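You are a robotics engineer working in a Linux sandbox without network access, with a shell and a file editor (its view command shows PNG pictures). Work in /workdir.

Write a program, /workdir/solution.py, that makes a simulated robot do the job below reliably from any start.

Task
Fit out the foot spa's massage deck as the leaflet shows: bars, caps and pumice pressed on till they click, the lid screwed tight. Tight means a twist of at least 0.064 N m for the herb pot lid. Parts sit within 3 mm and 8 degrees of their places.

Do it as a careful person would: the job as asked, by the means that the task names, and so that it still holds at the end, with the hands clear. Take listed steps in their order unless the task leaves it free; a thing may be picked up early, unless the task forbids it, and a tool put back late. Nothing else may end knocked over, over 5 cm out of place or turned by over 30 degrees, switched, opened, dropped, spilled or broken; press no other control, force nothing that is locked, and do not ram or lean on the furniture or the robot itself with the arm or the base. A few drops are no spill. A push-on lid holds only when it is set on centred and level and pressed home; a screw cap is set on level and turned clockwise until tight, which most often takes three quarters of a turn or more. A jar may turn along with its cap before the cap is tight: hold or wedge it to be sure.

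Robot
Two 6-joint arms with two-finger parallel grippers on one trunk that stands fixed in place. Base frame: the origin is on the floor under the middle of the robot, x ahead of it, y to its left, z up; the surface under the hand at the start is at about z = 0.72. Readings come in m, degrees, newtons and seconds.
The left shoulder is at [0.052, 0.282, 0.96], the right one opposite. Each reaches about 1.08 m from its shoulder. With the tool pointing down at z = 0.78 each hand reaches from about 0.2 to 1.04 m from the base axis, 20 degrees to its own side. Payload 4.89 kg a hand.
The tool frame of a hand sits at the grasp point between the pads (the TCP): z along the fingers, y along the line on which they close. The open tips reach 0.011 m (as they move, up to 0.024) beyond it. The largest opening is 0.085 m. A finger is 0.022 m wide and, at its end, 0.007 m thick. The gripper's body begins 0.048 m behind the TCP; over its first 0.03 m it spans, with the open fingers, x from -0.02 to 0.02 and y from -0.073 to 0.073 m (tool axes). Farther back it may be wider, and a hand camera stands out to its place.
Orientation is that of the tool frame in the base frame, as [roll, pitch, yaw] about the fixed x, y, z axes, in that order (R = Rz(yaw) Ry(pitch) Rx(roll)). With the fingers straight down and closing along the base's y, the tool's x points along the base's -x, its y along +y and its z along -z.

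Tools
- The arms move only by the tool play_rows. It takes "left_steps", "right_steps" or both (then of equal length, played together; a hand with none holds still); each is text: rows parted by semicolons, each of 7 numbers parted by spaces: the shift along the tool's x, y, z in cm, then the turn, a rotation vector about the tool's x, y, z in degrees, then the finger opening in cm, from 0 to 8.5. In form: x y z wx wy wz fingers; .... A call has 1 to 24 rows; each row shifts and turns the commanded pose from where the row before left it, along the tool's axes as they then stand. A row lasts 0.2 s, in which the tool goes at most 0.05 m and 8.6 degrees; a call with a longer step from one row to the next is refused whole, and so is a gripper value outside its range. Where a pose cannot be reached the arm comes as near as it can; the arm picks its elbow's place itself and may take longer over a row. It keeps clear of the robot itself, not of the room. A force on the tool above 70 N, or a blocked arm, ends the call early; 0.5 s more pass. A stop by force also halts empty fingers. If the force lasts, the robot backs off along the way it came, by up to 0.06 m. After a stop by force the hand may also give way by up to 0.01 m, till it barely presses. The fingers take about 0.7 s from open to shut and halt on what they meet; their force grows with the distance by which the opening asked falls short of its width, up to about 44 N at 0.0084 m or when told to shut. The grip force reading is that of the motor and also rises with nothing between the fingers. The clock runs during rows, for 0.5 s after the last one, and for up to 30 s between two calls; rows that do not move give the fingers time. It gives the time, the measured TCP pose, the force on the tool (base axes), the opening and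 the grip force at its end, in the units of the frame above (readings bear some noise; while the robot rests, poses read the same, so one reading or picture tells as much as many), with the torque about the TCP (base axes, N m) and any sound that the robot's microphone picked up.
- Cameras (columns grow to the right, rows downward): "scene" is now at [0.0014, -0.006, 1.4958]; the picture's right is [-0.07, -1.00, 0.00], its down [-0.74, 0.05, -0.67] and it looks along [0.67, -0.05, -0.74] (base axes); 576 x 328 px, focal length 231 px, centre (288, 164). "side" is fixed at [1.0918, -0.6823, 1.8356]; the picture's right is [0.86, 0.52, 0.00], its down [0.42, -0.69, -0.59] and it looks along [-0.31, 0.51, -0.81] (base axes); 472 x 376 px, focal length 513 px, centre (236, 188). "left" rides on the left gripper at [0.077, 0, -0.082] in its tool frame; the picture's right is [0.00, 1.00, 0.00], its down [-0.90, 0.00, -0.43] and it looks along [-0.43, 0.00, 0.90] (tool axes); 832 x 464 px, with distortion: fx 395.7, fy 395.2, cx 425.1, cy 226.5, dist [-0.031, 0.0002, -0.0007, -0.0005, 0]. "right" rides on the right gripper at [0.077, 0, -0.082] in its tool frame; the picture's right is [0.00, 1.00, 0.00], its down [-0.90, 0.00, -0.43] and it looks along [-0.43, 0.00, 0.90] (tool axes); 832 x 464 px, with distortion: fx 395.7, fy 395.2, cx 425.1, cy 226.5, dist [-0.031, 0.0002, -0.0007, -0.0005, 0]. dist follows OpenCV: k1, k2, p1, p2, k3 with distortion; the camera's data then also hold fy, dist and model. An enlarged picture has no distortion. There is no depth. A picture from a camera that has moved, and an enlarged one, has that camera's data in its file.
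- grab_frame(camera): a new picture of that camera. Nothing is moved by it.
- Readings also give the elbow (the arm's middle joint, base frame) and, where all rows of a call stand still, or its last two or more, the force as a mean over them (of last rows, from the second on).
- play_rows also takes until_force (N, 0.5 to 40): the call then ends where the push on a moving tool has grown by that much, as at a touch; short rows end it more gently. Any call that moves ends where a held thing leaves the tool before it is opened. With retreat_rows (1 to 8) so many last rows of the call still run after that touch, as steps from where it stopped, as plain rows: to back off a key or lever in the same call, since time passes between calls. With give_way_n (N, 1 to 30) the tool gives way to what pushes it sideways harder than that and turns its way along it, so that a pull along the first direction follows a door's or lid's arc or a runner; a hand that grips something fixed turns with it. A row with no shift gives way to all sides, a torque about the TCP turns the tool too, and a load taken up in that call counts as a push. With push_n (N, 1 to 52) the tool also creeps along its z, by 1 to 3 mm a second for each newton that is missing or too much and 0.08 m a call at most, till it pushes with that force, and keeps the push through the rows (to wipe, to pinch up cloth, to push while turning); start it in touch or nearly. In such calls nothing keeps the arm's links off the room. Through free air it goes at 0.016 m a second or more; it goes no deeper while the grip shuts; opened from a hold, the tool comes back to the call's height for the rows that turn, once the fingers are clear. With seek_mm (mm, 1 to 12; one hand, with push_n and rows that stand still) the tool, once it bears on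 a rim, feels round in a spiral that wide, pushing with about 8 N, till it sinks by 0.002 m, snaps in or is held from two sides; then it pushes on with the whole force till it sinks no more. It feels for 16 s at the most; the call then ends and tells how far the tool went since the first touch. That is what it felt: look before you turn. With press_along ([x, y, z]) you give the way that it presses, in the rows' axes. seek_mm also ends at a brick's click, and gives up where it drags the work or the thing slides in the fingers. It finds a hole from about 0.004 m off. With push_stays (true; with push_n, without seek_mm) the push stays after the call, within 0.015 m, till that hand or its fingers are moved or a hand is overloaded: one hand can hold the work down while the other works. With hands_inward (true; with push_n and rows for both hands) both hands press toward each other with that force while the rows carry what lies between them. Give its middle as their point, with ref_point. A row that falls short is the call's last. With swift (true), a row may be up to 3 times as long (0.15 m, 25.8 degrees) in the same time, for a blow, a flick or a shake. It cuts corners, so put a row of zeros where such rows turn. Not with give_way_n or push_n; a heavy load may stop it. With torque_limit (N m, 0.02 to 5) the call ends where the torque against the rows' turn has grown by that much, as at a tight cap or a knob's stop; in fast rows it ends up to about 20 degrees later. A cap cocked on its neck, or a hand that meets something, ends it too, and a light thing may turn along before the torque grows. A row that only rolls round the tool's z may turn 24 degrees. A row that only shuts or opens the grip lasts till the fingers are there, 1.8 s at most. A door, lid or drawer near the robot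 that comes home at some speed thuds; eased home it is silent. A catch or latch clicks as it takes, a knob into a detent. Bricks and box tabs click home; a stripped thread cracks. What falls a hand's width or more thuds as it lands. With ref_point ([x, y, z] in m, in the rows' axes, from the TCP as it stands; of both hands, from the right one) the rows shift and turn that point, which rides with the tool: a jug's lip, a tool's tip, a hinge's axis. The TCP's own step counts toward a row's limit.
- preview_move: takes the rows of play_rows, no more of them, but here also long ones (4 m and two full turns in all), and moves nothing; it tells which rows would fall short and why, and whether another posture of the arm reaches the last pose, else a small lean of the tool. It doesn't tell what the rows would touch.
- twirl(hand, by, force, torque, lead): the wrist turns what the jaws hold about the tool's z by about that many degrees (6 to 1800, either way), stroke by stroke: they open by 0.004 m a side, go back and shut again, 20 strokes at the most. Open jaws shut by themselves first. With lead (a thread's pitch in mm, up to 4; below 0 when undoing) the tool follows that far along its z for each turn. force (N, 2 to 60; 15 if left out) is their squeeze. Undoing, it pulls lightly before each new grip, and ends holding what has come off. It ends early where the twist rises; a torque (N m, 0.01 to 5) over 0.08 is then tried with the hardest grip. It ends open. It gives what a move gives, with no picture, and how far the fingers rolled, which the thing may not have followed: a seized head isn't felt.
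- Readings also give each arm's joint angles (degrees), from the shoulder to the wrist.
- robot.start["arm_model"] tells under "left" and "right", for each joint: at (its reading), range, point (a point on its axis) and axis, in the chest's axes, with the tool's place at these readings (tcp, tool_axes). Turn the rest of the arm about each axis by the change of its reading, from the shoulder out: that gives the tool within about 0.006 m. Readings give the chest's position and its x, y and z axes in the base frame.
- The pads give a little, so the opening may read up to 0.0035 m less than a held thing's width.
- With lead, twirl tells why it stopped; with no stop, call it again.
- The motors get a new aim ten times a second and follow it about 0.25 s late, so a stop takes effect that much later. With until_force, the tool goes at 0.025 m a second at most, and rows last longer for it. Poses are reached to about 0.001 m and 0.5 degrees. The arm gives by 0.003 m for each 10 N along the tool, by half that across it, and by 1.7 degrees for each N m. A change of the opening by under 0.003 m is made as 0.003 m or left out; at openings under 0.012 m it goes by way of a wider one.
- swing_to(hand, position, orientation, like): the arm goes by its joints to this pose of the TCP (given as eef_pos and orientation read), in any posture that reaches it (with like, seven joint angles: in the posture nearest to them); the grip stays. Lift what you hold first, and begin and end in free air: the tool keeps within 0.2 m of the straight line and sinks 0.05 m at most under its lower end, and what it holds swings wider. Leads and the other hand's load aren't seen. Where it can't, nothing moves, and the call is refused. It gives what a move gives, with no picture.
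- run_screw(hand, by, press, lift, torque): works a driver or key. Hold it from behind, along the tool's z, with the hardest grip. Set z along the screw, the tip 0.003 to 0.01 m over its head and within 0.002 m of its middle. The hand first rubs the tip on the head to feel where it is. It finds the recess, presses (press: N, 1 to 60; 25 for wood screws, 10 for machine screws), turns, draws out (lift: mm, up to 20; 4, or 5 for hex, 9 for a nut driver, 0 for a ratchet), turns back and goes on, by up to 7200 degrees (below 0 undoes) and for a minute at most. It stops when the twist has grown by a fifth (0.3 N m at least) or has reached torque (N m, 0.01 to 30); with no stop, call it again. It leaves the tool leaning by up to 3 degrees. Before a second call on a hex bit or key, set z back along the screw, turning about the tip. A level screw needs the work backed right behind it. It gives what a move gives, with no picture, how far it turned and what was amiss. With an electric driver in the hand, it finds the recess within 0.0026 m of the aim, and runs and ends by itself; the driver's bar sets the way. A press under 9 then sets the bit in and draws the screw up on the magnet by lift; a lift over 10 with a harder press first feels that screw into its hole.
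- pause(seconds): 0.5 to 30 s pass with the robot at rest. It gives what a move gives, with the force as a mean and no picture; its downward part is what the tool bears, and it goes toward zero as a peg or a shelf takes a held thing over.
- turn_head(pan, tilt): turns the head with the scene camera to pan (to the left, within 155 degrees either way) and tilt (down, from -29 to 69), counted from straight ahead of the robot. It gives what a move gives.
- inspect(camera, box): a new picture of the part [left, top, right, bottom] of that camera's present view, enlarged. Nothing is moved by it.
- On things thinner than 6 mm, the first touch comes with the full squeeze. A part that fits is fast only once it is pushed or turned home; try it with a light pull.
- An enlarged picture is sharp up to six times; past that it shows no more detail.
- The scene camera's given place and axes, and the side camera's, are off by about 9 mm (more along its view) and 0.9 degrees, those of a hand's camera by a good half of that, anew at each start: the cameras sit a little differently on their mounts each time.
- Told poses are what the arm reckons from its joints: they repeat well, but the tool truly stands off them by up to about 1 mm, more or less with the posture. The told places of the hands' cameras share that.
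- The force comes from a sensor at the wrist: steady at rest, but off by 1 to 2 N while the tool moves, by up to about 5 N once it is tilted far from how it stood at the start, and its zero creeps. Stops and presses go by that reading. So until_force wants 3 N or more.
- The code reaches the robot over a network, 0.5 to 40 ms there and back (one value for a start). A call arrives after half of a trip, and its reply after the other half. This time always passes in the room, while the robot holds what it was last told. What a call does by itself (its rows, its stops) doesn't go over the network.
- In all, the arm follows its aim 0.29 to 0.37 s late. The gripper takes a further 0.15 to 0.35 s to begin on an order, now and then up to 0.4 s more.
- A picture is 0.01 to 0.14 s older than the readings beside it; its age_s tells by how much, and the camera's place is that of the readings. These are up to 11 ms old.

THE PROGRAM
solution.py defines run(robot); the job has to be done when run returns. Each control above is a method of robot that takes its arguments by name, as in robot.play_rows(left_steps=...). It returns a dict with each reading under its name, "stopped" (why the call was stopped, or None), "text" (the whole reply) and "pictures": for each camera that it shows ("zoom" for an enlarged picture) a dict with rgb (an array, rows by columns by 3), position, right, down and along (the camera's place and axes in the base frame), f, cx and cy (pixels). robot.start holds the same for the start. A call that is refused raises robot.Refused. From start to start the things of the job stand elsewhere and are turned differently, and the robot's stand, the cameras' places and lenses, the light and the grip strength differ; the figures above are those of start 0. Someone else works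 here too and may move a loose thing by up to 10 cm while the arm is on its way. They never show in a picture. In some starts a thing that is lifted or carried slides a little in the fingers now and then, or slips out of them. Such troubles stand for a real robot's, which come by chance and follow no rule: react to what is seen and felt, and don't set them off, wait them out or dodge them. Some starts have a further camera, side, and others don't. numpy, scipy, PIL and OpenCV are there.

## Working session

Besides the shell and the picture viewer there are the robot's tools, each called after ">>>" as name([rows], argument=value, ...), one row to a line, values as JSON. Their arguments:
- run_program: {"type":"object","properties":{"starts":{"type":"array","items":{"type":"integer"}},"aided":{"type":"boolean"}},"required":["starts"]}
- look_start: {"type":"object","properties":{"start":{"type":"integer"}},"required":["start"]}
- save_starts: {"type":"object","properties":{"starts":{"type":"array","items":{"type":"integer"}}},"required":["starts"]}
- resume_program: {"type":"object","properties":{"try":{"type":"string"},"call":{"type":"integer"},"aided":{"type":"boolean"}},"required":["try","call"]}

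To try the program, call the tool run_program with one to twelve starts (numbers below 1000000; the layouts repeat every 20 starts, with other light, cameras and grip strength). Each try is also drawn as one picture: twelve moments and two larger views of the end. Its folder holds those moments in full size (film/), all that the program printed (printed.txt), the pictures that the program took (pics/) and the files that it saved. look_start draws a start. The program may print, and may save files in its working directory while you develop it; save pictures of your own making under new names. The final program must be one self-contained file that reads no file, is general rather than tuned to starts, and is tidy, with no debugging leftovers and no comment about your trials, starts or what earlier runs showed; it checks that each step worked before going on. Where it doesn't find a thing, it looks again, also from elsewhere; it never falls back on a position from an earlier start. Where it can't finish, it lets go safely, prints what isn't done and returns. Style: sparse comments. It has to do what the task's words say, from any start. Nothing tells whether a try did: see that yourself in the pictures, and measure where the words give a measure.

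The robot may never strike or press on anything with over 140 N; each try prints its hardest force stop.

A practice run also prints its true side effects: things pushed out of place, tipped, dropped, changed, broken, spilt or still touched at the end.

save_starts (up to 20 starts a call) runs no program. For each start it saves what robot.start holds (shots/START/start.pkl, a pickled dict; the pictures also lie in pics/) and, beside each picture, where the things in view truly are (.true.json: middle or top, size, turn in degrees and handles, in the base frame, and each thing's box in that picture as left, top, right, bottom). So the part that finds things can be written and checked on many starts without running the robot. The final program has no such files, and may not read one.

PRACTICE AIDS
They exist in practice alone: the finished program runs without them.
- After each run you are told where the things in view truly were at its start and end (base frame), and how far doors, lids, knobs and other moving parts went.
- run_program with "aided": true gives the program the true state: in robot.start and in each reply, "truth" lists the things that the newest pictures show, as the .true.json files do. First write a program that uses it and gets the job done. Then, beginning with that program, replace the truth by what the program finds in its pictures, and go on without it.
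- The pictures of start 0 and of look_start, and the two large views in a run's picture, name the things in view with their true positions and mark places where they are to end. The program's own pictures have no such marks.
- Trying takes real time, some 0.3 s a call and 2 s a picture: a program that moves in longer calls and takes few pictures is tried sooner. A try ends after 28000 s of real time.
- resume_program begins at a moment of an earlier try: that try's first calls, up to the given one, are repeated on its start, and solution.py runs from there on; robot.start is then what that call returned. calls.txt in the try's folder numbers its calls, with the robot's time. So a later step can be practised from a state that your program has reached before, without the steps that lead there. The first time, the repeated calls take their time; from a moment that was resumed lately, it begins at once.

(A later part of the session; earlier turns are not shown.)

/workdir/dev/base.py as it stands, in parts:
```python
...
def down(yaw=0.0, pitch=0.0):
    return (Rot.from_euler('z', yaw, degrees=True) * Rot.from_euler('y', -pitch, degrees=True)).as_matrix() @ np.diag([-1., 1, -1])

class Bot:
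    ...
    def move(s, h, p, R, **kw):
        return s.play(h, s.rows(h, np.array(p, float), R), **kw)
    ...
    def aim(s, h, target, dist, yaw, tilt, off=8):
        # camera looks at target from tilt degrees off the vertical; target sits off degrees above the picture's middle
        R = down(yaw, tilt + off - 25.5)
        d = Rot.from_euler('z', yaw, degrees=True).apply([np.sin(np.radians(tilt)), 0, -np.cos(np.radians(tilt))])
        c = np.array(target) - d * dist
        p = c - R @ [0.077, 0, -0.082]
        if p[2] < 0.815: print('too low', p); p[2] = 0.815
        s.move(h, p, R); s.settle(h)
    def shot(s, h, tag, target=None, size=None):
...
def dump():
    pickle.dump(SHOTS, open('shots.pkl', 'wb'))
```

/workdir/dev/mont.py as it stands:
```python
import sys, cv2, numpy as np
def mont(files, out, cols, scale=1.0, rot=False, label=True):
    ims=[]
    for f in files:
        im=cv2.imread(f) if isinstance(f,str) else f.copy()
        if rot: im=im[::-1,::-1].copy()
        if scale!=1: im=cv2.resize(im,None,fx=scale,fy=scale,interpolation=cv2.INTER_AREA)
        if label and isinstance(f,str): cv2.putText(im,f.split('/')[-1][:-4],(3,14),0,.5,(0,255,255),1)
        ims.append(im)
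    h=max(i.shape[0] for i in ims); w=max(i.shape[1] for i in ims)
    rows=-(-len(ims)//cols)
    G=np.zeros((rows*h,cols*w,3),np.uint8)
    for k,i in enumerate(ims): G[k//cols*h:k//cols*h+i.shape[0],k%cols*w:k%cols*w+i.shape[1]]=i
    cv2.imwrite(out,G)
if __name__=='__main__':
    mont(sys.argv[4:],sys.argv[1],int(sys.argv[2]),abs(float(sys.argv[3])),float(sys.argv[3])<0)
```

View /workdir/pics/m1.png

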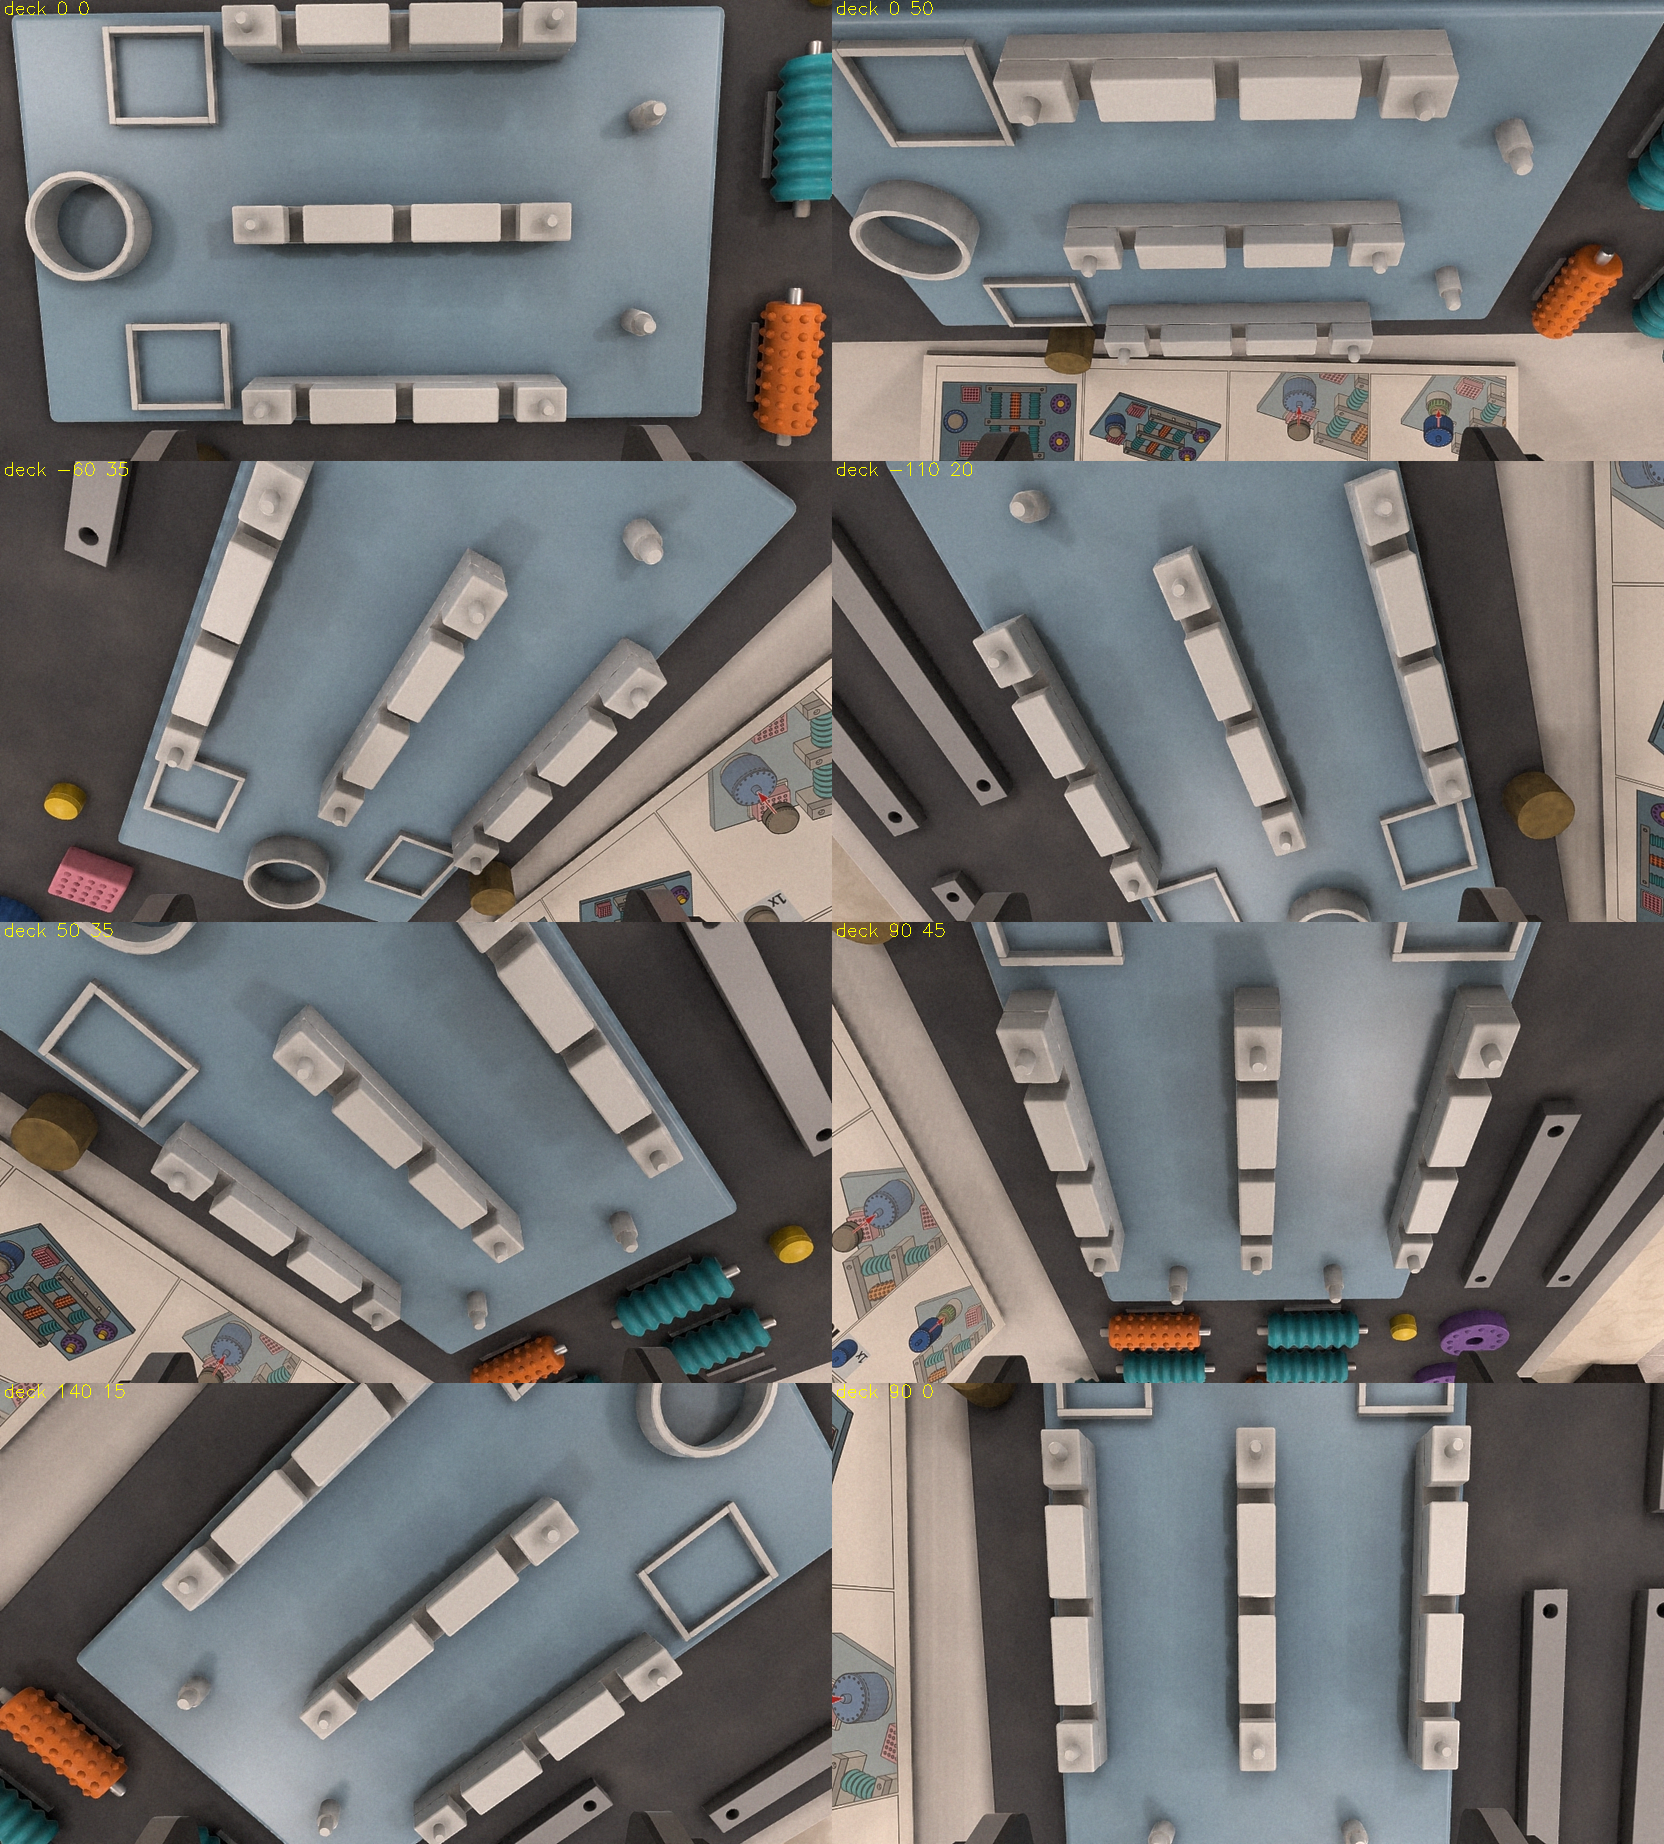

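View /workdir/pics/m2.png

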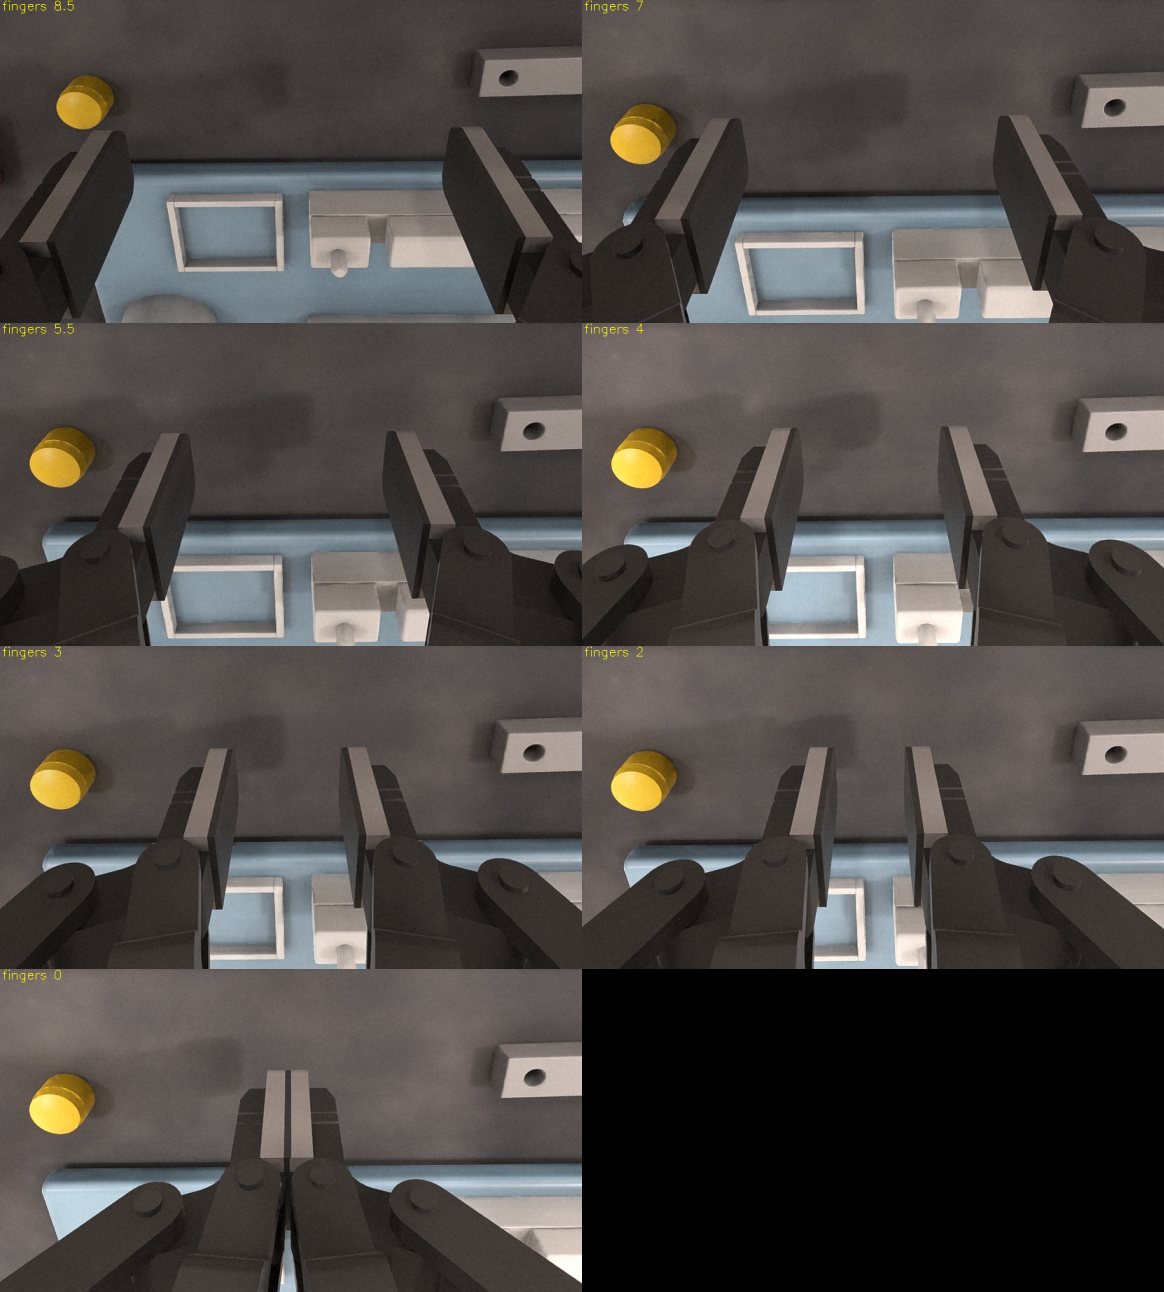

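View /workdir/pics/m3.png

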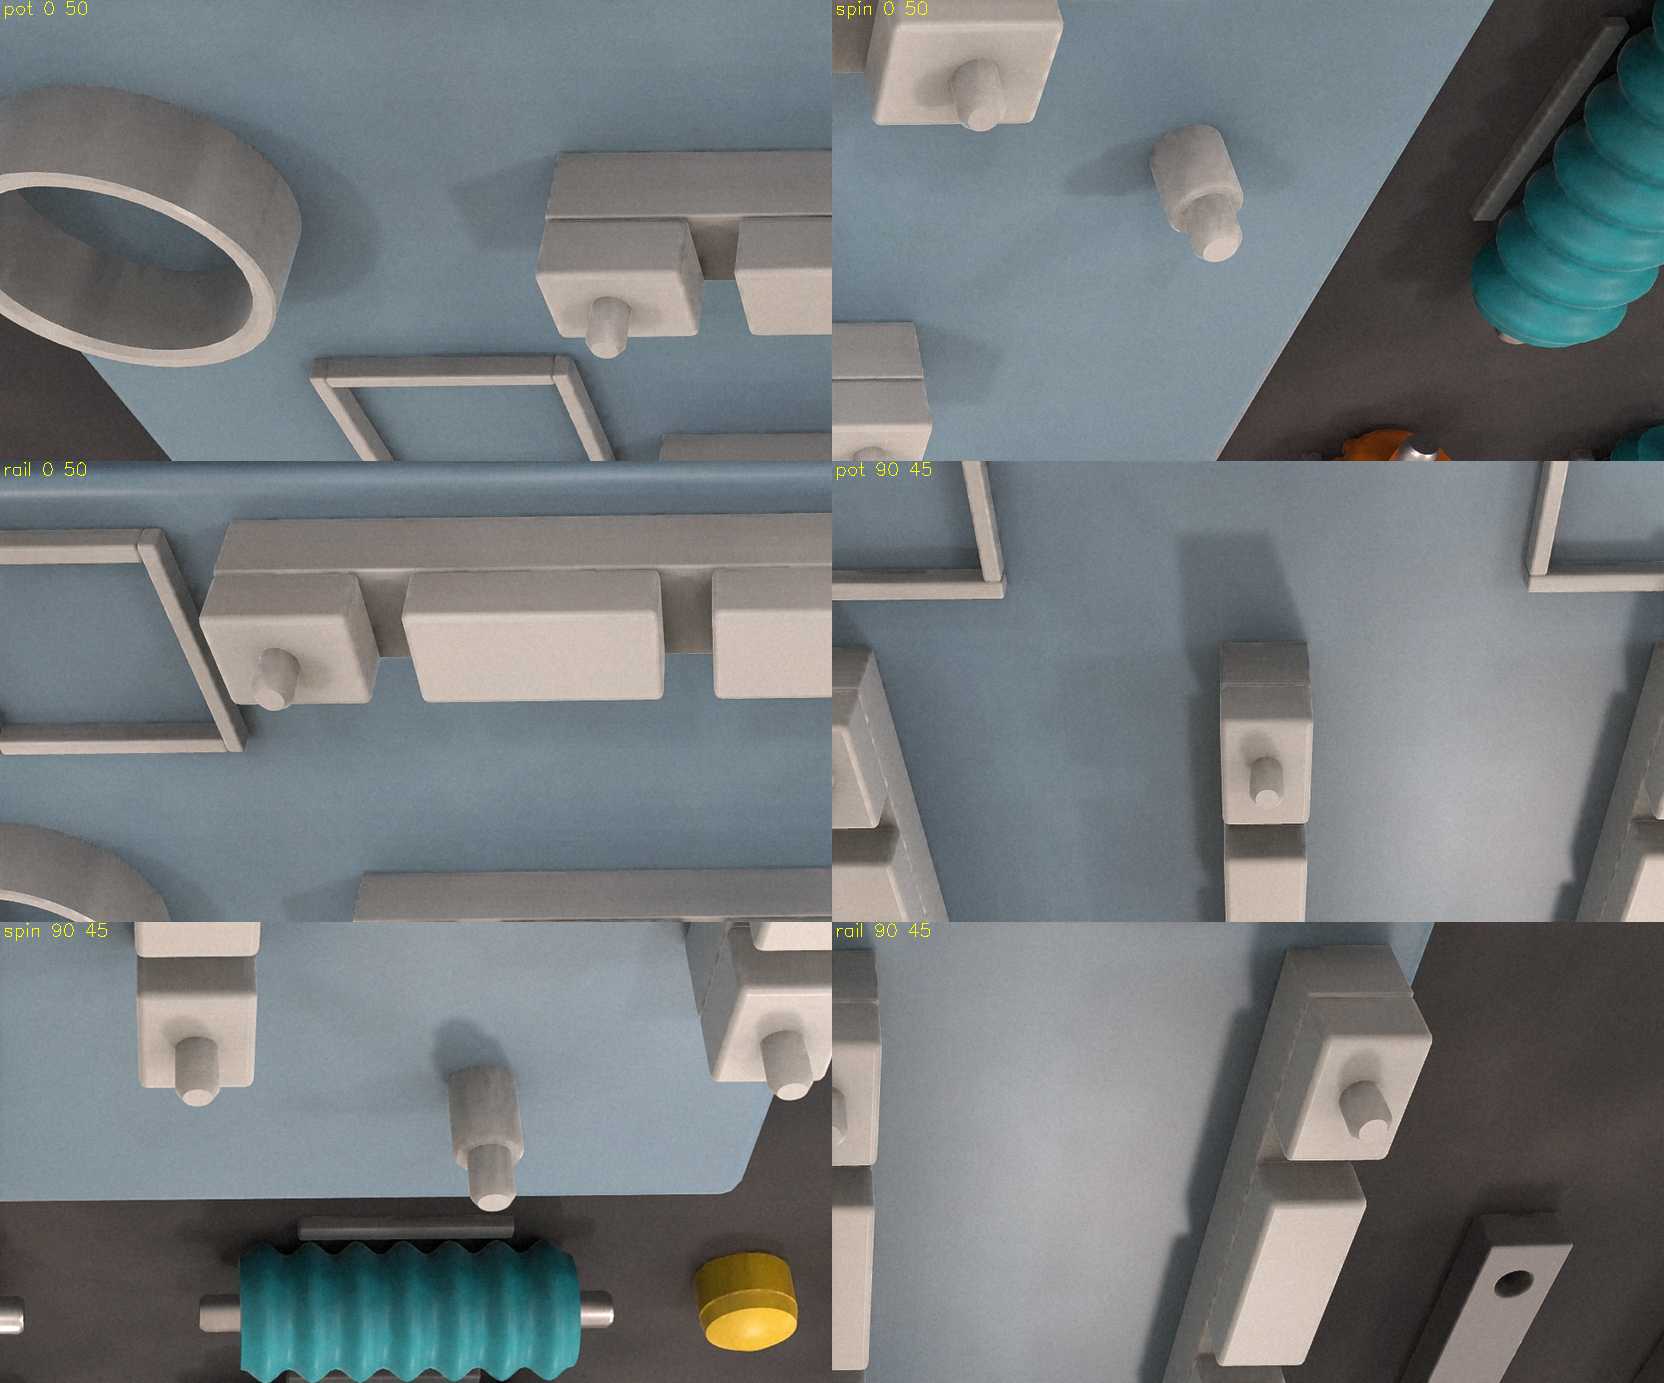

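```bash
cd /workdir; cat > dev/ba0.py <<'EOF'
import pickle, numpy as np, cv2
from scipy.optimize import least_squares
from scipy.spatial.transform import Rotation as Rot
S=pickle.load(open('runs/005_start0/shots.pkl','rb'))
by={s['tag']:s for s in S}
obs={'deck 0 0':dict(nt=(243,19),nh=(556,16),mt=(254,223),mh=(554,222),ft=(261,411),fh=(547,409),sn=(660,108),sf=(650,324)),
'deck 0 50':dict(nt=(197,118),nh=(595,112),mt=(257,270),mh=(548,267),ft=(292,358),fh=(522,356),sn=(691,168),sf=(623,303)),
'deck -60 35':dict(nt=(175,296),nh=(267,44),mt=(341,357),mh=(478,156),ft=(476,403),fh=(642,239),sf=(654,95)),
'deck -110 20':dict(nh=(163,200),nt=(301,427),mh=(346,127),mt=(453,375),fh=(555,46),ft=(622,323),sn=(187,45)),
'deck 50 35':dict(mt=(301,156),mh=(503,331),ft=(173,268),fh=(376,399),nh=(660,241),sn=(631,324),sf=(479,403)),
'deck 90 45':dict(ft=(190,141),fh=(266,348),mt=(426,144),mh=(425,346),nt=(665,142),nh=(583,344),sf=(345,377),sn=(503,376))}
names=['nt','nh','mt','mh','ft','fh','sn','sf']
def cam(s,c):
    C=np.array([s['right'],s['down'],s['along']]).T
    return s['position']+C@c[:3], C@Rot.from_rotvec(c[3:6]).as_matrix()
def proj(s,c,P):
    o,C=cam(s,c); q=(P-o)@C
    return q[...,:2]/q[...,2:]*s['f']+[s['cx'],s['cy']]
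def res(x):
    return np.concatenate([proj(by[t],x[:6],x[6:].reshape(-1,3)[names.index(n)])-uv for t in obs for n,uv in obs[t].items()])
if __name__=='__main__':
    x0=np.r_[np.zeros(6),np.tile([.75,-.04,.77],8)]
    r=least_squares(res,x0,loss='soft_l1',x_scale=1e-3)
    np.set_printoptions(precision=4,suppress=True)
    print(r.x[:3]*1e3,np.degrees(r.x[3:6]),np.std(r.fun)); print(r.x[6:].reshape(-1,3)); print(r.fun.round(1))
    np.save('dev/cal0.npy',r.x[:6])
    for s in S[:32:4]:
        C=np.array([s['right'],s['down'],s['along']]).T
        print(s['R'].T@(s['position']-s['p']), (s['R'].T@C).ravel())
EOF
python3 dev/ba0.py
```

```text
[ 1.3582 -6.9837 26.2853] [-0.7471 -0.1442  0.8735] 1.435060431056927
[[ 0.6746 -0.1035  0.77  ]
 [ 0.6748  0.0056  0.77  ]
 [ 0.7457 -0.1037  0.77  ]
 [ 0.7456  0.0054  0.7706]
 [ 0.8169 -0.105   0.7685]
 [ 0.8169  0.005   0.7701]
 [ 0.7054  0.0465  0.7613]
 [ 0.7861  0.046   0.7621]]
[-0.7 -0.4 -0.  -1.6 -0.8  2.4 -2.6 -1.3  0.2  0.3 -0.7 -0.1 -0.4  0.8
 -1.   0.7  1.5 -0.1 -1.2  0.   1.8  0.3  0.5 -0.2 -0.3 -2.2 -0.4 -1.
  1.2  0.3 -0.7  1.4 -0.7  1.5  1.4  0.1 -0.3 -0.9  0.3 -1.1  1.1  0.5
  0.3  1.3  0.4 -0.9 -0.3 -0.5 -2.  -0.   0.4  0.3  0.7  3.8 -0.4 -0.8
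  0.9  3.3 -2.   0.5  3.1 -3.7 -1.8  1.5  1.8 -6.2  0.3  2.6  1.   0.4
 -1.   0.1  0.7 -1.4 -0.2  0.7  0.3 -0.5 -0.2  0.3  0.3  0.4 -3.4 -0.8
 -0.1 -0.9  0.7  0.7  0.2 -1.5]
[ 0.0768  0.     -0.0813] [-0.0013 -0.9025 -0.4308  1.     -0.001  -0.001   0.0004 -0.4308  0.9025]
[ 0.0771 -0.0003 -0.0812] [-0.0003 -0.9024 -0.431   1.     -0.0002 -0.0003  0.0002 -0.431   0.9024]
[ 0.0772 -0.     -0.0814] [-0.0009 -0.9024 -0.4308  1.0001 -0.0007 -0.0006  0.0004 -0.4308  0.9025]
[ 0.0765 -0.     -0.0814] [-0.     -0.9027 -0.4302  1.     -0.0003  0.0004 -0.0006 -0.4302  0.9026]
[ 0.0768 -0.0001 -0.0815] [-0.0002 -0.9029 -0.4299  0.9999 -0.0004  0.0002 -0.0004 -0.4298  0.903 ]
[ 0.0771 -0.0001 -0.0814] [-0.0015 -0.9028 -0.4301  1.     -0.0012 -0.0006  0.     -0.4301  0.9028]
[ 0.0765  0.0005 -0.0812] [-0.0002 -0.903  -0.4297  1.      0.     -0.0006  0.0005 -0.4297  0.903 ]
[ 0.077   0.0004 -0.0811] [-0.0008 -0.9026 -0.4305  1.     -0.0007 -0.0007  0.0004 -0.4305  0.9026]
```

```bash
cd /workdir; python3 -c "
import pickle,numpy as np
np.set_printoptions(precision=4,suppress=True,linewidth=200)
S=pickle.load(open('runs/005_start0/shots.pkl','rb'))
for s in S:
    C=np.array([s['right'],s['down'],s['along']]).T
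    print('%-14s'%s['tag'],s['position'],s['along'],s['R'].T@(s['position']-s['p']),s['f'],s['cx'],s['cy'],s['age_s'])
"; head -30 runs/005_start0/calls.txt | tr '\n' ';'
```

```text
deck 0 0       [ 0.749  -0.0452  1.0186] [ 0.1412 -0.0023 -0.99  ] [ 0.0768  0.     -0.0813] 598.2 414.7 316.5 0.104
pot 0 0        [ 0.749  -0.0452  1.0186] [ 0.1412 -0.0023 -0.99  ] [ 0.0768  0.     -0.0813] 1677.4 1048.5 470.8 0.124
spin 0 0       [ 0.749  -0.0452  1.0186] [ 0.1412 -0.0023 -0.99  ] [ 0.0768  0.     -0.0813] 1607.0 -275.9 711.2 0.101
rail 0 0       [ 0.749  -0.0452  1.0186] [ 0.1412 -0.0023 -0.99  ] [ 0.0768  0.     -0.0813] 1525.8 725.7 888.1 0.121
deck 0 50      [ 0.5445 -0.0448  0.9245] [ 0.8446  0.0013 -0.5354] [ 0.0771 -0.0003 -0.0812] 600.4 418.8 317.5 0.104
pot 0 50       [ 0.5445 -0.0448  0.9245] [ 0.8446  0.0013 -0.5354] [ 0.0771 -0.0003 -0.0812] 1679.7 1060.2 471.1 0.114
spin 0 50      [ 0.5445 -0.0448  0.9245] [ 0.8446  0.0013 -0.5354] [ 0.0771 -0.0003 -0.0812] 1450.2 -271.5 605.8 0.124
rail 0 50      [ 0.5445 -0.0449  0.9245] [ 0.8446  0.0013 -0.5354] [ 0.0771 -0.0004 -0.0812] 1252.9 737.0 649.3 0.111
deck -60 35    [0.6724 0.0888 0.9707] [ 0.3378 -0.5927 -0.7312] [ 0.0772 -0.     -0.0814] 600.1 414.7 319.0 0.111
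pot -60 35     [0.6724 0.0888 0.9707] [ 0.3378 -0.5927 -0.7312] [ 0.0772 -0.     -0.0814] 2060.5 727.7 70.1 0.121
spin -60 35    [0.6724 0.0888 0.9707] [ 0.3378 -0.5927 -0.7312] [ 0.0772 -0.     -0.0814] 1170.5 287.3 681.5 0.118
rail -60 35    [0.6724 0.0888 0.9707] [ 0.3378 -0.5927 -0.7312] [ 0.0772 -0.     -0.0814] 1685.1 960.1 389.4 0.105
deck -110 20   [0.7819 0.0425 1.0035] [-0.1584 -0.4433 -0.8822] [ 0.0765 -0.     -0.0814] 602.5 417.9 317.0 0.105
pot -110 20    [0.7819 0.0425 1.0035] [-0.1584 -0.4433 -0.8822] [ 0.0765 -0.     -0.0814] 1965.1 208.5 -57.1 0.115
spin -110 20   [0.7819 0.0425 1.0035] [-0.1584 -0.4433 -0.8822] [ 0.0765 -0.     -0.0814] 1383.7 890.6 809.7 0.092
rail -110 20   [0.7819 0.0425 1.0035] [-0.1584 -0.4433 -0.8822] [ 0.0765 -0.     -0.0814] 1846.6 733.4 39.6 0.112
deck 50 35     [ 0.65   -0.1638  0.9692] [ 0.4438  0.5206 -0.7295] [ 0.0768 -0.0001 -0.0815] 598.2 413.9 316.5 0.107
pot 50 35      [ 0.65   -0.1638  0.9692] [ 0.4438  0.5206 -0.7295] [ 0.0768 -0.0001 -0.0815] 1324.7 819.2 774.5 0.117
spin 50 35     [ 0.65   -0.1638  0.9692] [ 0.4437  0.5206 -0.7295] [ 0.0768 -0.0001 -0.0815] 1916.3 -228.7 198.1 0.104
rail 50 35     [ 0.65   -0.1638  0.9692] [ 0.4437  0.5206 -0.7295] [ 0.0768 -0.0001 -0.0815] 1260.5 275.9 733.7 0.114
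deck 90 45     [ 0.7507 -0.235   0.9405] [-0.0008  0.7994 -0.6008] [ 0.0771 -0.0001 -0.0814] 598.0 415.5 319.6 0.105
pot 90 45      [ 0.7507 -0.235   0.9405] [-0.0008  0.7994 -0.6008] [ 0.0771 -0.0001 -0.0814] 1167.2 414.2 677.8 0.115
spin 90 45     [ 0.7507 -0.235   0.9405] [-0.0008  0.7994 -0.6008] [ 0.0771 -0.0001 -0.0814] 2240.2 163.2 59.4 0.112
rail 90 45     [ 0.7507 -0.235   0.9405] [-0.0008  0.7994 -0.6008] [ 0.0771 -0.0001 -0.0814] 1380.0 -29.5 616.2 0.098
deck 140 15    [ 0.8035 -0.0906  1.0098] [-0.303   0.253  -0.9188] [ 0.0765  0.0005 -0.0812] 600.2 417.9 319.2 0.099
pot 140 15     [ 0.8035 -0.0906  1.0098] [-0.303   0.253  -0.9188] [ 0.0765  0.0005 -0.0812] 1489.7 -59.9 840.1 0.119
spin 140 15    [ 0.8035 -0.0905  1.0098] [-0.303   0.253  -0.9188] [ 0.0765  0.0004 -0.0812] 1937.7 793.9 -115.5 0.105
rail 140 15    [ 0.8035 -0.0905  1.0098] [-0.303   0.253  -0.9188] [ 0.0765  0.0004 -0.0812] 1683.8 -110.3 324.6 0.115
deck 90 0      [ 0.749  -0.0446  1.019 ] [ 0.0002  0.134  -0.991 ] [ 0.077   0.0004 -0.0811] 600.2 417.9 316.0 0.093
pot 90 0       [ 0.749  -0.0446  1.019 ] [ 0.0002  0.134  -0.991 ] [ 0.077   0.0004 -0.0811] 1579.0 419.9 915.2 0.103
spin 90 0      [ 0.749  -0.0446  1.019 ] [ 0.0002  0.134  -0.991 ] [ 0.077   0.0004 -0.0811] 1777.2 170.8 -227.5 0.113
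rail 90 0      [ 0.749  -0.0446  1.019 ] [ 0.0002  0.134  -0.991 ] [ 0.077   0.0004 -0.0811] 1556.6 -21.6 766.1 0.099
fingers 8.5    [ 0.5236 -0.1295  0.8812] [ 0.4279 -0.0048 -0.9038] [ 0.0772 -0.0001 -0.0813] 641.4 415.5 64.6 0.104
fingers 7      [ 0.5231 -0.1297  0.8613] [ 0.4294 -0.0007 -0.9031] [ 0.0768 -0.0002 -0.0812] 641.4 416.3 64.6 0.119
fingers 5.5    [ 0.5229 -0.1301  0.8612] [ 0.4302 -0.0005 -0.9028] [ 0.0767 -0.     -0.0812] 641.4 416.3 64.6 0.096
fingers 4      [ 0.5226 -0.1302  0.8609] [ 0.4309 -0.0002 -0.9024] [ 0.0769 -0.0002 -0.0812] 641.4 416.3 64.6 0.119
fingers 3      [ 0.523  -0.1303  0.8612] [ 0.4312 -0.     -0.9023] [ 0.0769 -0.0001 -0.0813] 641.4 416.3 64.6 0.1
fingers 2      [ 0.5225 -0.13    0.8608] [ 0.4316  0.0001 -0.9021] [ 0.0771 -0.     -0.081 ] 641.4 416.3 64.6 0.094
fingers 0      [ 0.523  -0.1302  0.861 ] [ 0.4294 -0.0006 -0.9031] [ 0.077  -0.0001 -0.0814] 641.4 416.3 64.6 0.112
1 2.3 s play_rows;2 4.9 s play_rows;3 6.1 s play_rows;4 6.1 s inspect;5 6.1 s inspect;6 6.2 s inspect;7 6.2 s inspect;8 8.3 s play_rows;9 9.6 s play_rows;10 9.6 s inspect;11 9.6 s inspect;12 9.6 s inspect;13 9.6 s inspect;14 11.8 s play_rows;15 13.0 s play_rows;16 13.0 s inspect;17 13.1 s inspect;18 13.1 s inspect;19 13.1 s inspect;20 15.1 s play_rows;21 16.3 s play_rows;22 16.3 s inspect;23 16.4 s inspect;24 16.4 s inspect;25 16.4 s inspect;26 21.2 s play_rows;27 22.4 s play_rows;28 22.4 s inspect;29 22.4 s inspect;30 22.4 s inspect;
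```

```bash
cd /workdir; python3 -c "
import json,glob,pickle,numpy as np
from scipy.spatial.transform import Rotation as Rot
np.set_printoptions(precision=4,suppress=True,linewidth=200)
for s in range(20):
    T={}
    for f in glob.glob(f'shots/{s}/pics/*.true.json'):
        for t in json.load(open(f))['things']:
            T[(t['name'],tuple(t.get('centre',t.get('top'))))]=t
    d=pickle.load(open(f'shots/{s}/start.pkl','rb'))
    m=[]
    for h in('left','right'):
        p=d['pictures'][h]; R=Rot.from_euler('xyz',d[h+'_orientation'],degrees=True).as_matrix()
        m+=list(R.T@(p['position']-d[h+'_eef_pos']))+list(R.T@p['along'])
    print(s,np.array(m))
    print('   ',' '.join('%s(%d,%d,%d)'%(k[0].split()[-1][:3] if 'roller' not in k[0] else k[0][:3],k[1][0]*1e3,k[1][1]*1e3,T[k]['yaw']) for k in sorted(T)), set(t['foot_top_z'][0] for t in T.values()))
"
```

```text
0 [ 0.0772 -0.0004 -0.0816 -0.4299 -0.0003  0.9029  0.0769 -0.0002 -0.0813 -0.4302 -0.0002  0.9027]
    cap(638,145,-136) dis(585,155,-89) dis(585,240,-83) bas(762,-300,-83) bar(552,-165,-89) bar(552,15,-89) bar(605,15,-89) blo(869,-157,-87) rib(705,135,-90) rib(705,195,-90) rib(815,195,-90) rib(868,248,-102) stu(746,263,173) stu(815,135,-90) pad(643,-275,174) pad(823,-345,-32) {0.728}
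1 [ 0.0771  0.0003 -0.0813 -0.4285  0.0009  0.9034  0.0771  0.0002 -0.0815 -0.4297  0.0014  0.9029]
    cap(644,-47,-137) dis(635,205,-89) dis(635,290,-83) bas(615,-252,105) bar(602,-115,-89) bar(602,65,-89) bar(655,65,-89) blo(619,-327,-29) rib(755,185,-90) rib(772,275,-93) rib(865,245,-90) rib(865,305,-90) stu(703,310,-4) stu(865,185,-90) pad(866,-239,83) pad(906,-301,110) {0.728}
2 [ 0.0764 -0.0003 -0.0818 -0.4297 -0.0017  0.9029  0.077  -0.0002 -0.0814 -0.4298 -0.0013  0.9029]
    cap(639,-30,-100) dis(585,5,-89) dis(598,79,110) bas(834,-437,93) bar(552,-315,-89) bar(552,-135,-89) bar(605,-135,-89) blo(654,-480,85) rib(705,-15,-90) rib(705,45,-90) rib(815,45,-90) rib(815,105,-90) stu(705,105,-90) stu(825,-15,-94) pad(676,-416,88) pad(766,-541,-155) {0.728, 0.725}
3 [ 0.0769 -0.0003 -0.0814 -0.4287  0.0007  0.9034  0.077  -0.     -0.0813 -0.4301  0.0004  0.9028]
    cap(449,-135,-161) dis(435,155,-89) dis(476,223,-83) bas(679,-268,-151) bar(402,-165,-89) bar(402,15,-89) bar(455,15,-89) blo(617,-336,109) rib(555,135,-90) rib(555,195,-90) rib(665,195,-90) rib(665,255,-90) stu(555,255,-90) stu(692,137,-84) pad(522,-343,-148) pad(681,-347,7) {0.728, 0.724}
4 [ 0.0765  0.0004 -0.0817 -0.4293  0.0007  0.9032  0.0769 -0.     -0.0811 -0.4296 -0.0001  0.9031]
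    cap(519,-190,178) dis(465,135,-27) dis(519,46,157) bas(635,-385,-86) bar(452,-265,-89) bar(452,-85,-89) bar(505,-85,-89) blo(468,-390,-117) rib(605,35,-90) rib(605,95,-90) rib(715,95,-90) rib(715,155,-90) stu(605,155,-90) stu(715,35,-90) pad(746,-381,82) pad(759,-458,-116) {0.728}
5 [ 0.0767 -0.0003 -0.0814 -0.4299  0.0005  0.9029  0.077  -0.0001 -0.0814 -0.4308  0.0011  0.9024]
    cap(571,-227,37) dis(525,49,159) dis(535,140,-83) bas(685,-385,-86) bar(502,-265,-89) bar(502,-85,-89) bar(555,-85,-89) blo(511,-467,-64) rib(655,35,-90) rib(655,95,-90) rib(765,95,-90) rib(808,165,-147) stu(625,160,75) stu(765,35,-90) pad(748,-405,-14) pad(781,-493,91) {0.728, 0.727}
6 [ 0.0769  0.0002 -0.082  -0.4301  0.0001  0.9028  0.0771  0.     -0.0814 -0.4305 -0.0013  0.9026]
    cap(545,-176,-40) dis(535,190,-83) dis(560,90,175) bas(523,-430,41) bar(502,-215,-89) bar(502,-35,-89) bar(560,-55,-95) blo(504,-367,143) rib(655,85,-90) rib(655,145,-90) rib(765,145,-90) rib(765,205,-90) stu(655,205,-90) stu(765,85,-90) pad(695,-351,-175) pad(796,-367,123) {0.728}
7 [ 0.0774  0.0001 -0.0818 -0.4323 -0.0001  0.9018  0.0771 -0.     -0.0813 -0.4324  0.0001  0.9016]
    cap(522,-55,-30) dis(471,186,-69) dis(498,258,92) bas(554,-220,93) bar(449,50,-69) bar(452,-115,-89) bar(505,65,-89) blo(660,-320,68) rib(605,185,-90) rib(605,245,-90) rib(715,245,-90) rib(715,305,-90) stu(605,305,-90) stu(715,185,-90) pad(660,-249,-81) pad(752,-241,-151) {0.728}
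8 [ 0.0771  0.0002 -0.0815 -0.4309 -0.0011  0.9024  0.0768  0.0004 -0.0812 -0.431  -0.001   0.9024]
    cap(564,-72,-79) dis(517,153,54) dis(535,240,-83) bas(670,-315,-177) bar(502,-165,-89) bar(502,15,-89) bar(544,25,-96) blo(726,-343,-100) rib(655,135,-90) rib(655,195,-90) rib(765,195,-90) rib(765,255,-90) stu(600,413,-76) stu(765,135,-90) pad(790,-274,-5) pad(796,-399,66) {0.728, 0.717}
9 [ 0.0774  0.0002 -0.0814 -0.4293  0.0013  0.9031  0.077  -0.0002 -0.0814 -0.4293  0.0013  0.9032]
    cap(605,-70,-91) dis(558,204,156) dis(585,290,-83) bas(805,-222,-92) bar(552,-115,-89) bar(552,65,-89) bar(605,65,-89) blo(741,-276,28) rib(705,185,-90) rib(705,245,-90) rib(815,245,-90) rib(857,317,-126) stu(654,323,154) stu(815,185,-90) pad(547,-322,-131) pad(570,-253,-12) {0.728}
10 [ 0.0771  0.0001 -0.0818 -0.4289 -0.0009  0.9033  0.077   0.0003 -0.0813 -0.4297 -0.0009  0.903 ]
    cap(664,-133,-43) dis(644,229,-163) dis(670,155,90) bas(620,-360,-10) bar(602,-165,-89) bar(602,15,-89) bar(655,15,-89) blo(810,-261,67) rib(755,135,-90) rib(755,195,-90) rib(865,195,-90) rib(865,255,-90) stu(755,255,-90) stu(865,135,-90) pad(600,-291,108) pad(730,-266,18) {0.728}
11 [ 0.0776 -0.     -0.0817 -0.4321  0.0007  0.9018  0.077  -0.0003 -0.0812 -0.4318  0.0009  0.9019]
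    cap(655,-220,-91) dis(635,55,-89) dis(635,140,-83) bas(824,-382,-173) bar(602,-265,-89) bar(602,-85,-89) bar(655,-85,-89) blo(611,-479,-121) rib(755,35,-90) rib(755,95,-90) rib(865,95,-90) rib(865,155,-90) stu(755,155,-90) stu(865,35,-90) pad(751,-468,-21) pad(875,-465,-95) {0.728}
12 [ 0.0769  0.0005 -0.0817 -0.4302  0.0008  0.9027  0.077   0.0001 -0.0811 -0.4306 -0.0001  0.9026]
    cap(459,-316,98) dis(435,55,-89) dis(435,140,-83) bas(442,-402,-99) bar(402,-265,-89) bar(402,-85,-89) bar(455,-85,-89) blo(630,-368,138) rib(555,35,-90) rib(555,95,-90) rib(665,95,-90) rib(665,155,-90) stu(555,155,-90) stu(665,35,-90) pad(527,-472,-75) pad(681,-455,-152) {0.728}
13 [ 0.0763  0.0001 -0.0817 -0.4302  0.0007  0.9027  0.0772 -0.0001 -0.0813 -0.43    0.0012  0.9029]
    cap(498,-244,-126) dis(462,86,130) dis(505,0,-93) bas(670,-445,175) bar(452,-315,-89) bar(452,-135,-89) bar(505,-135,-89) blo(465,-452,62) rib(605,-15,-90) rib(605,45,-90) rib(715,45,-90) rib(715,105,-90) stu(573,123,32) stu(715,-15,-90) pad(580,-517,147) pad(760,-423,128) {0.728, 0.726}
14 [ 0.0771 -0.0001 -0.0816 -0.4304  0.0016  0.9026  0.0769  0.0001 -0.0814 -0.431   0.0018  0.9024]
    cap(540,-65,159) dis(516,210,-78) dis(570,281,86) bas(702,-331,-42) bar(502,-115,-89) bar(502,65,-89) bar(555,65,-89) blo(635,-316,-158) rib(600,183,76) rib(655,245,-90) rib(765,245,-90) rib(765,305,-90) stu(655,305,-90) stu(765,185,-90) pad(766,-347,9) pad(813,-232,16) {0.728}
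15 [ 0.0772 -0.0007 -0.0819 -0.4302 -0.0002  0.9027  0.0775  0.     -0.081  -0.4306 -0.0011  0.9025]
    cap(591,-268,-103) dis(585,105,-89) dis(585,190,-83) bas(838,-436,23) bar(552,-215,-89) bar(556,-49,-88) bar(605,-35,-89) blo(672,-445,113) rib(705,85,-90) rib(705,145,-90) rib(815,145,-90) rib(815,205,-90) stu(705,205,-90) stu(815,85,-90) pad(569,-341,115) pad(851,-371,-147) {0.728}
16 [ 0.077  -0.0003 -0.0817 -0.4308 -0.0004  0.9025  0.0771 -0.     -0.0813 -0.4309  0.0002  0.9024]
    cap(621,-80,-43) dis(560,213,38) dis(585,290,-83) bas(643,-327,127) bar(552,-115,-89) bar(552,65,-89) bar(605,65,-89) blo(706,-336,83) rib(705,185,-90) rib(705,245,-90) rib(815,245,-90) rib(815,305,-90) stu(705,305,-90) stu(815,185,-90) pad(851,-219,169) pad(863,-303,-80) {0.728}
17 [ 0.0763  0.0003 -0.0818 -0.4303 -0.002   0.9027  0.0769  0.0002 -0.0815 -0.4304 -0.0016  0.9026]
    cap(592,7,68) dis(512,-3,35) dis(535,90,-83) bas(598,-427,171) bar(502,-315,-89) bar(502,-135,-89) bar(555,-135,-89) blo(525,-434,-48) rib(655,-15,-90) rib(655,45,-90) rib(765,45,-90) rib(815,114,132) stu(655,105,-90) stu(765,-15,-90) pad(747,-418,-126) pad(775,-515,-95) {0.728}
18 [ 0.0774  0.0001 -0.0814 -0.43    0.0012  0.9028  0.077  -0.0001 -0.081  -0.4305  0.0017  0.9026]
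    cap(562,-153,-47) dis(535,190,-83) dis(562,107,44) bas(685,-335,-86) bar(502,-215,-89) bar(502,-35,-89) bar(553,-48,-86) blo(601,-447,-180) rib(655,145,-90) rib(672,86,-87) rib(765,145,-90) rib(765,205,-90) stu(655,205,-90) stu(765,85,-90) pad(537,-407,28) pad(597,-326,-179) {0.728, 0.725}
19 [ 0.0774 -0.0002 -0.0816 -0.4308  0.0004  0.9025  0.0769 -0.0001 -0.0814 -0.431   0.0017  0.9024]
    cap(653,-198,157) dis(599,141,14) dis(638,223,172) bas(874,-286,-55) bar(602,-165,-89) bar(602,15,-89) bar(655,15,-89) blo(888,-395,-152) rib(755,135,-90) rib(755,195,-90) rib(865,195,-90) rib(917,267,-83) stu(755,255,-90) stu(865,135,-90) pad(652,-368,16) pad(777,-289,168) {0.728}
```

```bash
cd /workdir; cat dev/base.py > solution.py; cat >> solution.py <<'EOF'

def run(robot):
    b = Bot(robot); h = 'right'
    b.move('left', [0.45, 0.55, 1.05], down())
    D = np.array([0.746, -0.045, 0.75])
    for yaw, tilt, dist, t in [(0, 20, 0.40, D), (0, 35, 0.16, D + [-0.06, 0.07, 0]), (90, 30, 0.17, D + [0, -0.1, 0]), (-80, 30, 0.36, D), (-100, 30, 0.18, D + [0, -0.1, 0]), (60, 25, 0.38, D)]:
        b.aim(h, t, dist, yaw, tilt)
        b.shot(h, f'deck {yaw} {tilt} {dist}', t, min(0.4, dist * 1.3))
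        b.shot(h, f'deckz {yaw} {tilt} {dist}', t, 0.16 if dist > .3 else 0.1)
    P = dict(lid=(0.607, -0.365), pumice=(0.535, -0.283), pad=(0.643, -0.275), basket=(0.762, -0.3), block=(0.869, -0.157), bar=(0.552, -0.165), cap=(0.638, 0.145),
             disc=(0.585, 0.155), rib=(0.705, 0.135), stud=(0.815, 0.135))
    for n, xy in P.items():
        t = np.array([*xy, 0.74])
        for yaw, tilt, dist in [(10, 55, 0.2), (80, 50, 0.2), (45, 12, 0.19)] if n not in('stud', 'block') else [(10, 55, 0.2), (80, 55, 0.2), (45, 30, 0.19)]:
            b.aim(h, t, dist, yaw, tilt)
            b.shot(h, f'{n} {yaw} {tilt}', t, dict(bar=0.2, lid=0.14, pumice=0.12).get(n, 0.11))
    dump()
EOF
```

```text
(no output)
```

>>> run_program(starts=[0])

```text
start 0: the program ran to its end; ended at 129 s after 115 calls; force stops 0; side effects: none; picture: runs/006_start0/film.png
truly, at the start (base frame, m): ribbed roller middle [0.868, 0.248, 0.741], turned -102.0 degrees; studded roller middle [0.815, 0.135, 0.741], turned -90.0 degrees; ribbed roller middle [0.815, 0.195, 0.741], turned -90.0 degrees; ribbed roller middle [0.705, 0.195, 0.741], turned -90.0 degrees; studded roller middle [0.746, 0.263, 0.741], turned 173.0 degrees; ribbed roller middle [0.705, 0.135, 0.741], turned -90.0 degrees; heel disc middle [0.585, 0.24, 0.734], turned -83.0 degrees; toe pad middle [0.643, -0.275, 0.736], turned 174.0 degrees; heel disc middle [0.585, 0.155, 0.734], turned -89.0 degrees; toe pad middle [0.823, -0.345, 0.736], turned -32.0 degrees; herb basket middle [0.762, -0.3, 0.743], turned -83.0 degrees; pressed herb block middle [0.869, -0.157, 0.74], turned -87.0 degrees; keeper bar middle [0.605, 0.015, 0.733], turned -89.0 degrees; keeper bar middle [0.552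, 0.015, 0.733], turned -89.0 degrees; keeper bar middle [0.552, -0.165, 0.733], turned -89.0 degrees; disc cap middle [0.638, 0.145, 0.735], turned -136.0 degrees
truly, at the end (base frame, m): ribbed roller middle [0.868, 0.248, 0.741], turned -102.0 degrees; studded roller middle [0.815, 0.135, 0.741], turned -90.0 degrees; ribbed roller middle [0.815, 0.195, 0.741], turned -90.0 degrees; ribbed roller middle [0.705, 0.195, 0.741], turned -90.0 degrees; studded roller middle [0.746, 0.263, 0.741], turned 173.0 degrees; ribbed roller middle [0.705, 0.135, 0.741], turned -90.0 degrees; heel disc middle [0.585, 0.24, 0.734], turned -83.0 degrees; toe pad middle [0.643, -0.275, 0.736], turned 174.0 degrees; heel disc middle [0.585, 0.155, 0.734], turned -89.0 degrees; toe pad middle [0.823, -0.345, 0.736], turned -32.0 degrees; herb basket middle [0.762, -0.3, 0.743], turned -83.0 degrees; pressed herb block middle [0.869, -0.157, 0.74], turned -87.0 degrees; keeper bar middle [0.605, 0.015, 0.733], turned -89.0 degrees; keeper bar middle [0.552, 0.015, 0.733], turned -89.0 degrees; keeper bar middle [0.552, -0.165, 0.733], turned -89.0 degrees; disc cap middle [0.638, 0.145, 0.735], turned -136.0 degrees
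```

```bash
cd /workdir; python3 -c "
import pickle,sys; sys.path.insert(0,'dev')
from mont import *
S=pickle.load(open('runs/006_start0/shots.pkl','rb'))
def lab(s):
    im=s['rgb'][...,::-1].copy(); cv2.putText(im,s['tag'],(3,14),0,.6,(0,255,255),1); return im
mont([lab(s) for s in S[12:27]],'pics/m1.png',3,.75)
mont([lab(s) for s in S[27:]],'pics/m2.png',3,.75)
"
```

```text
(no output)
```

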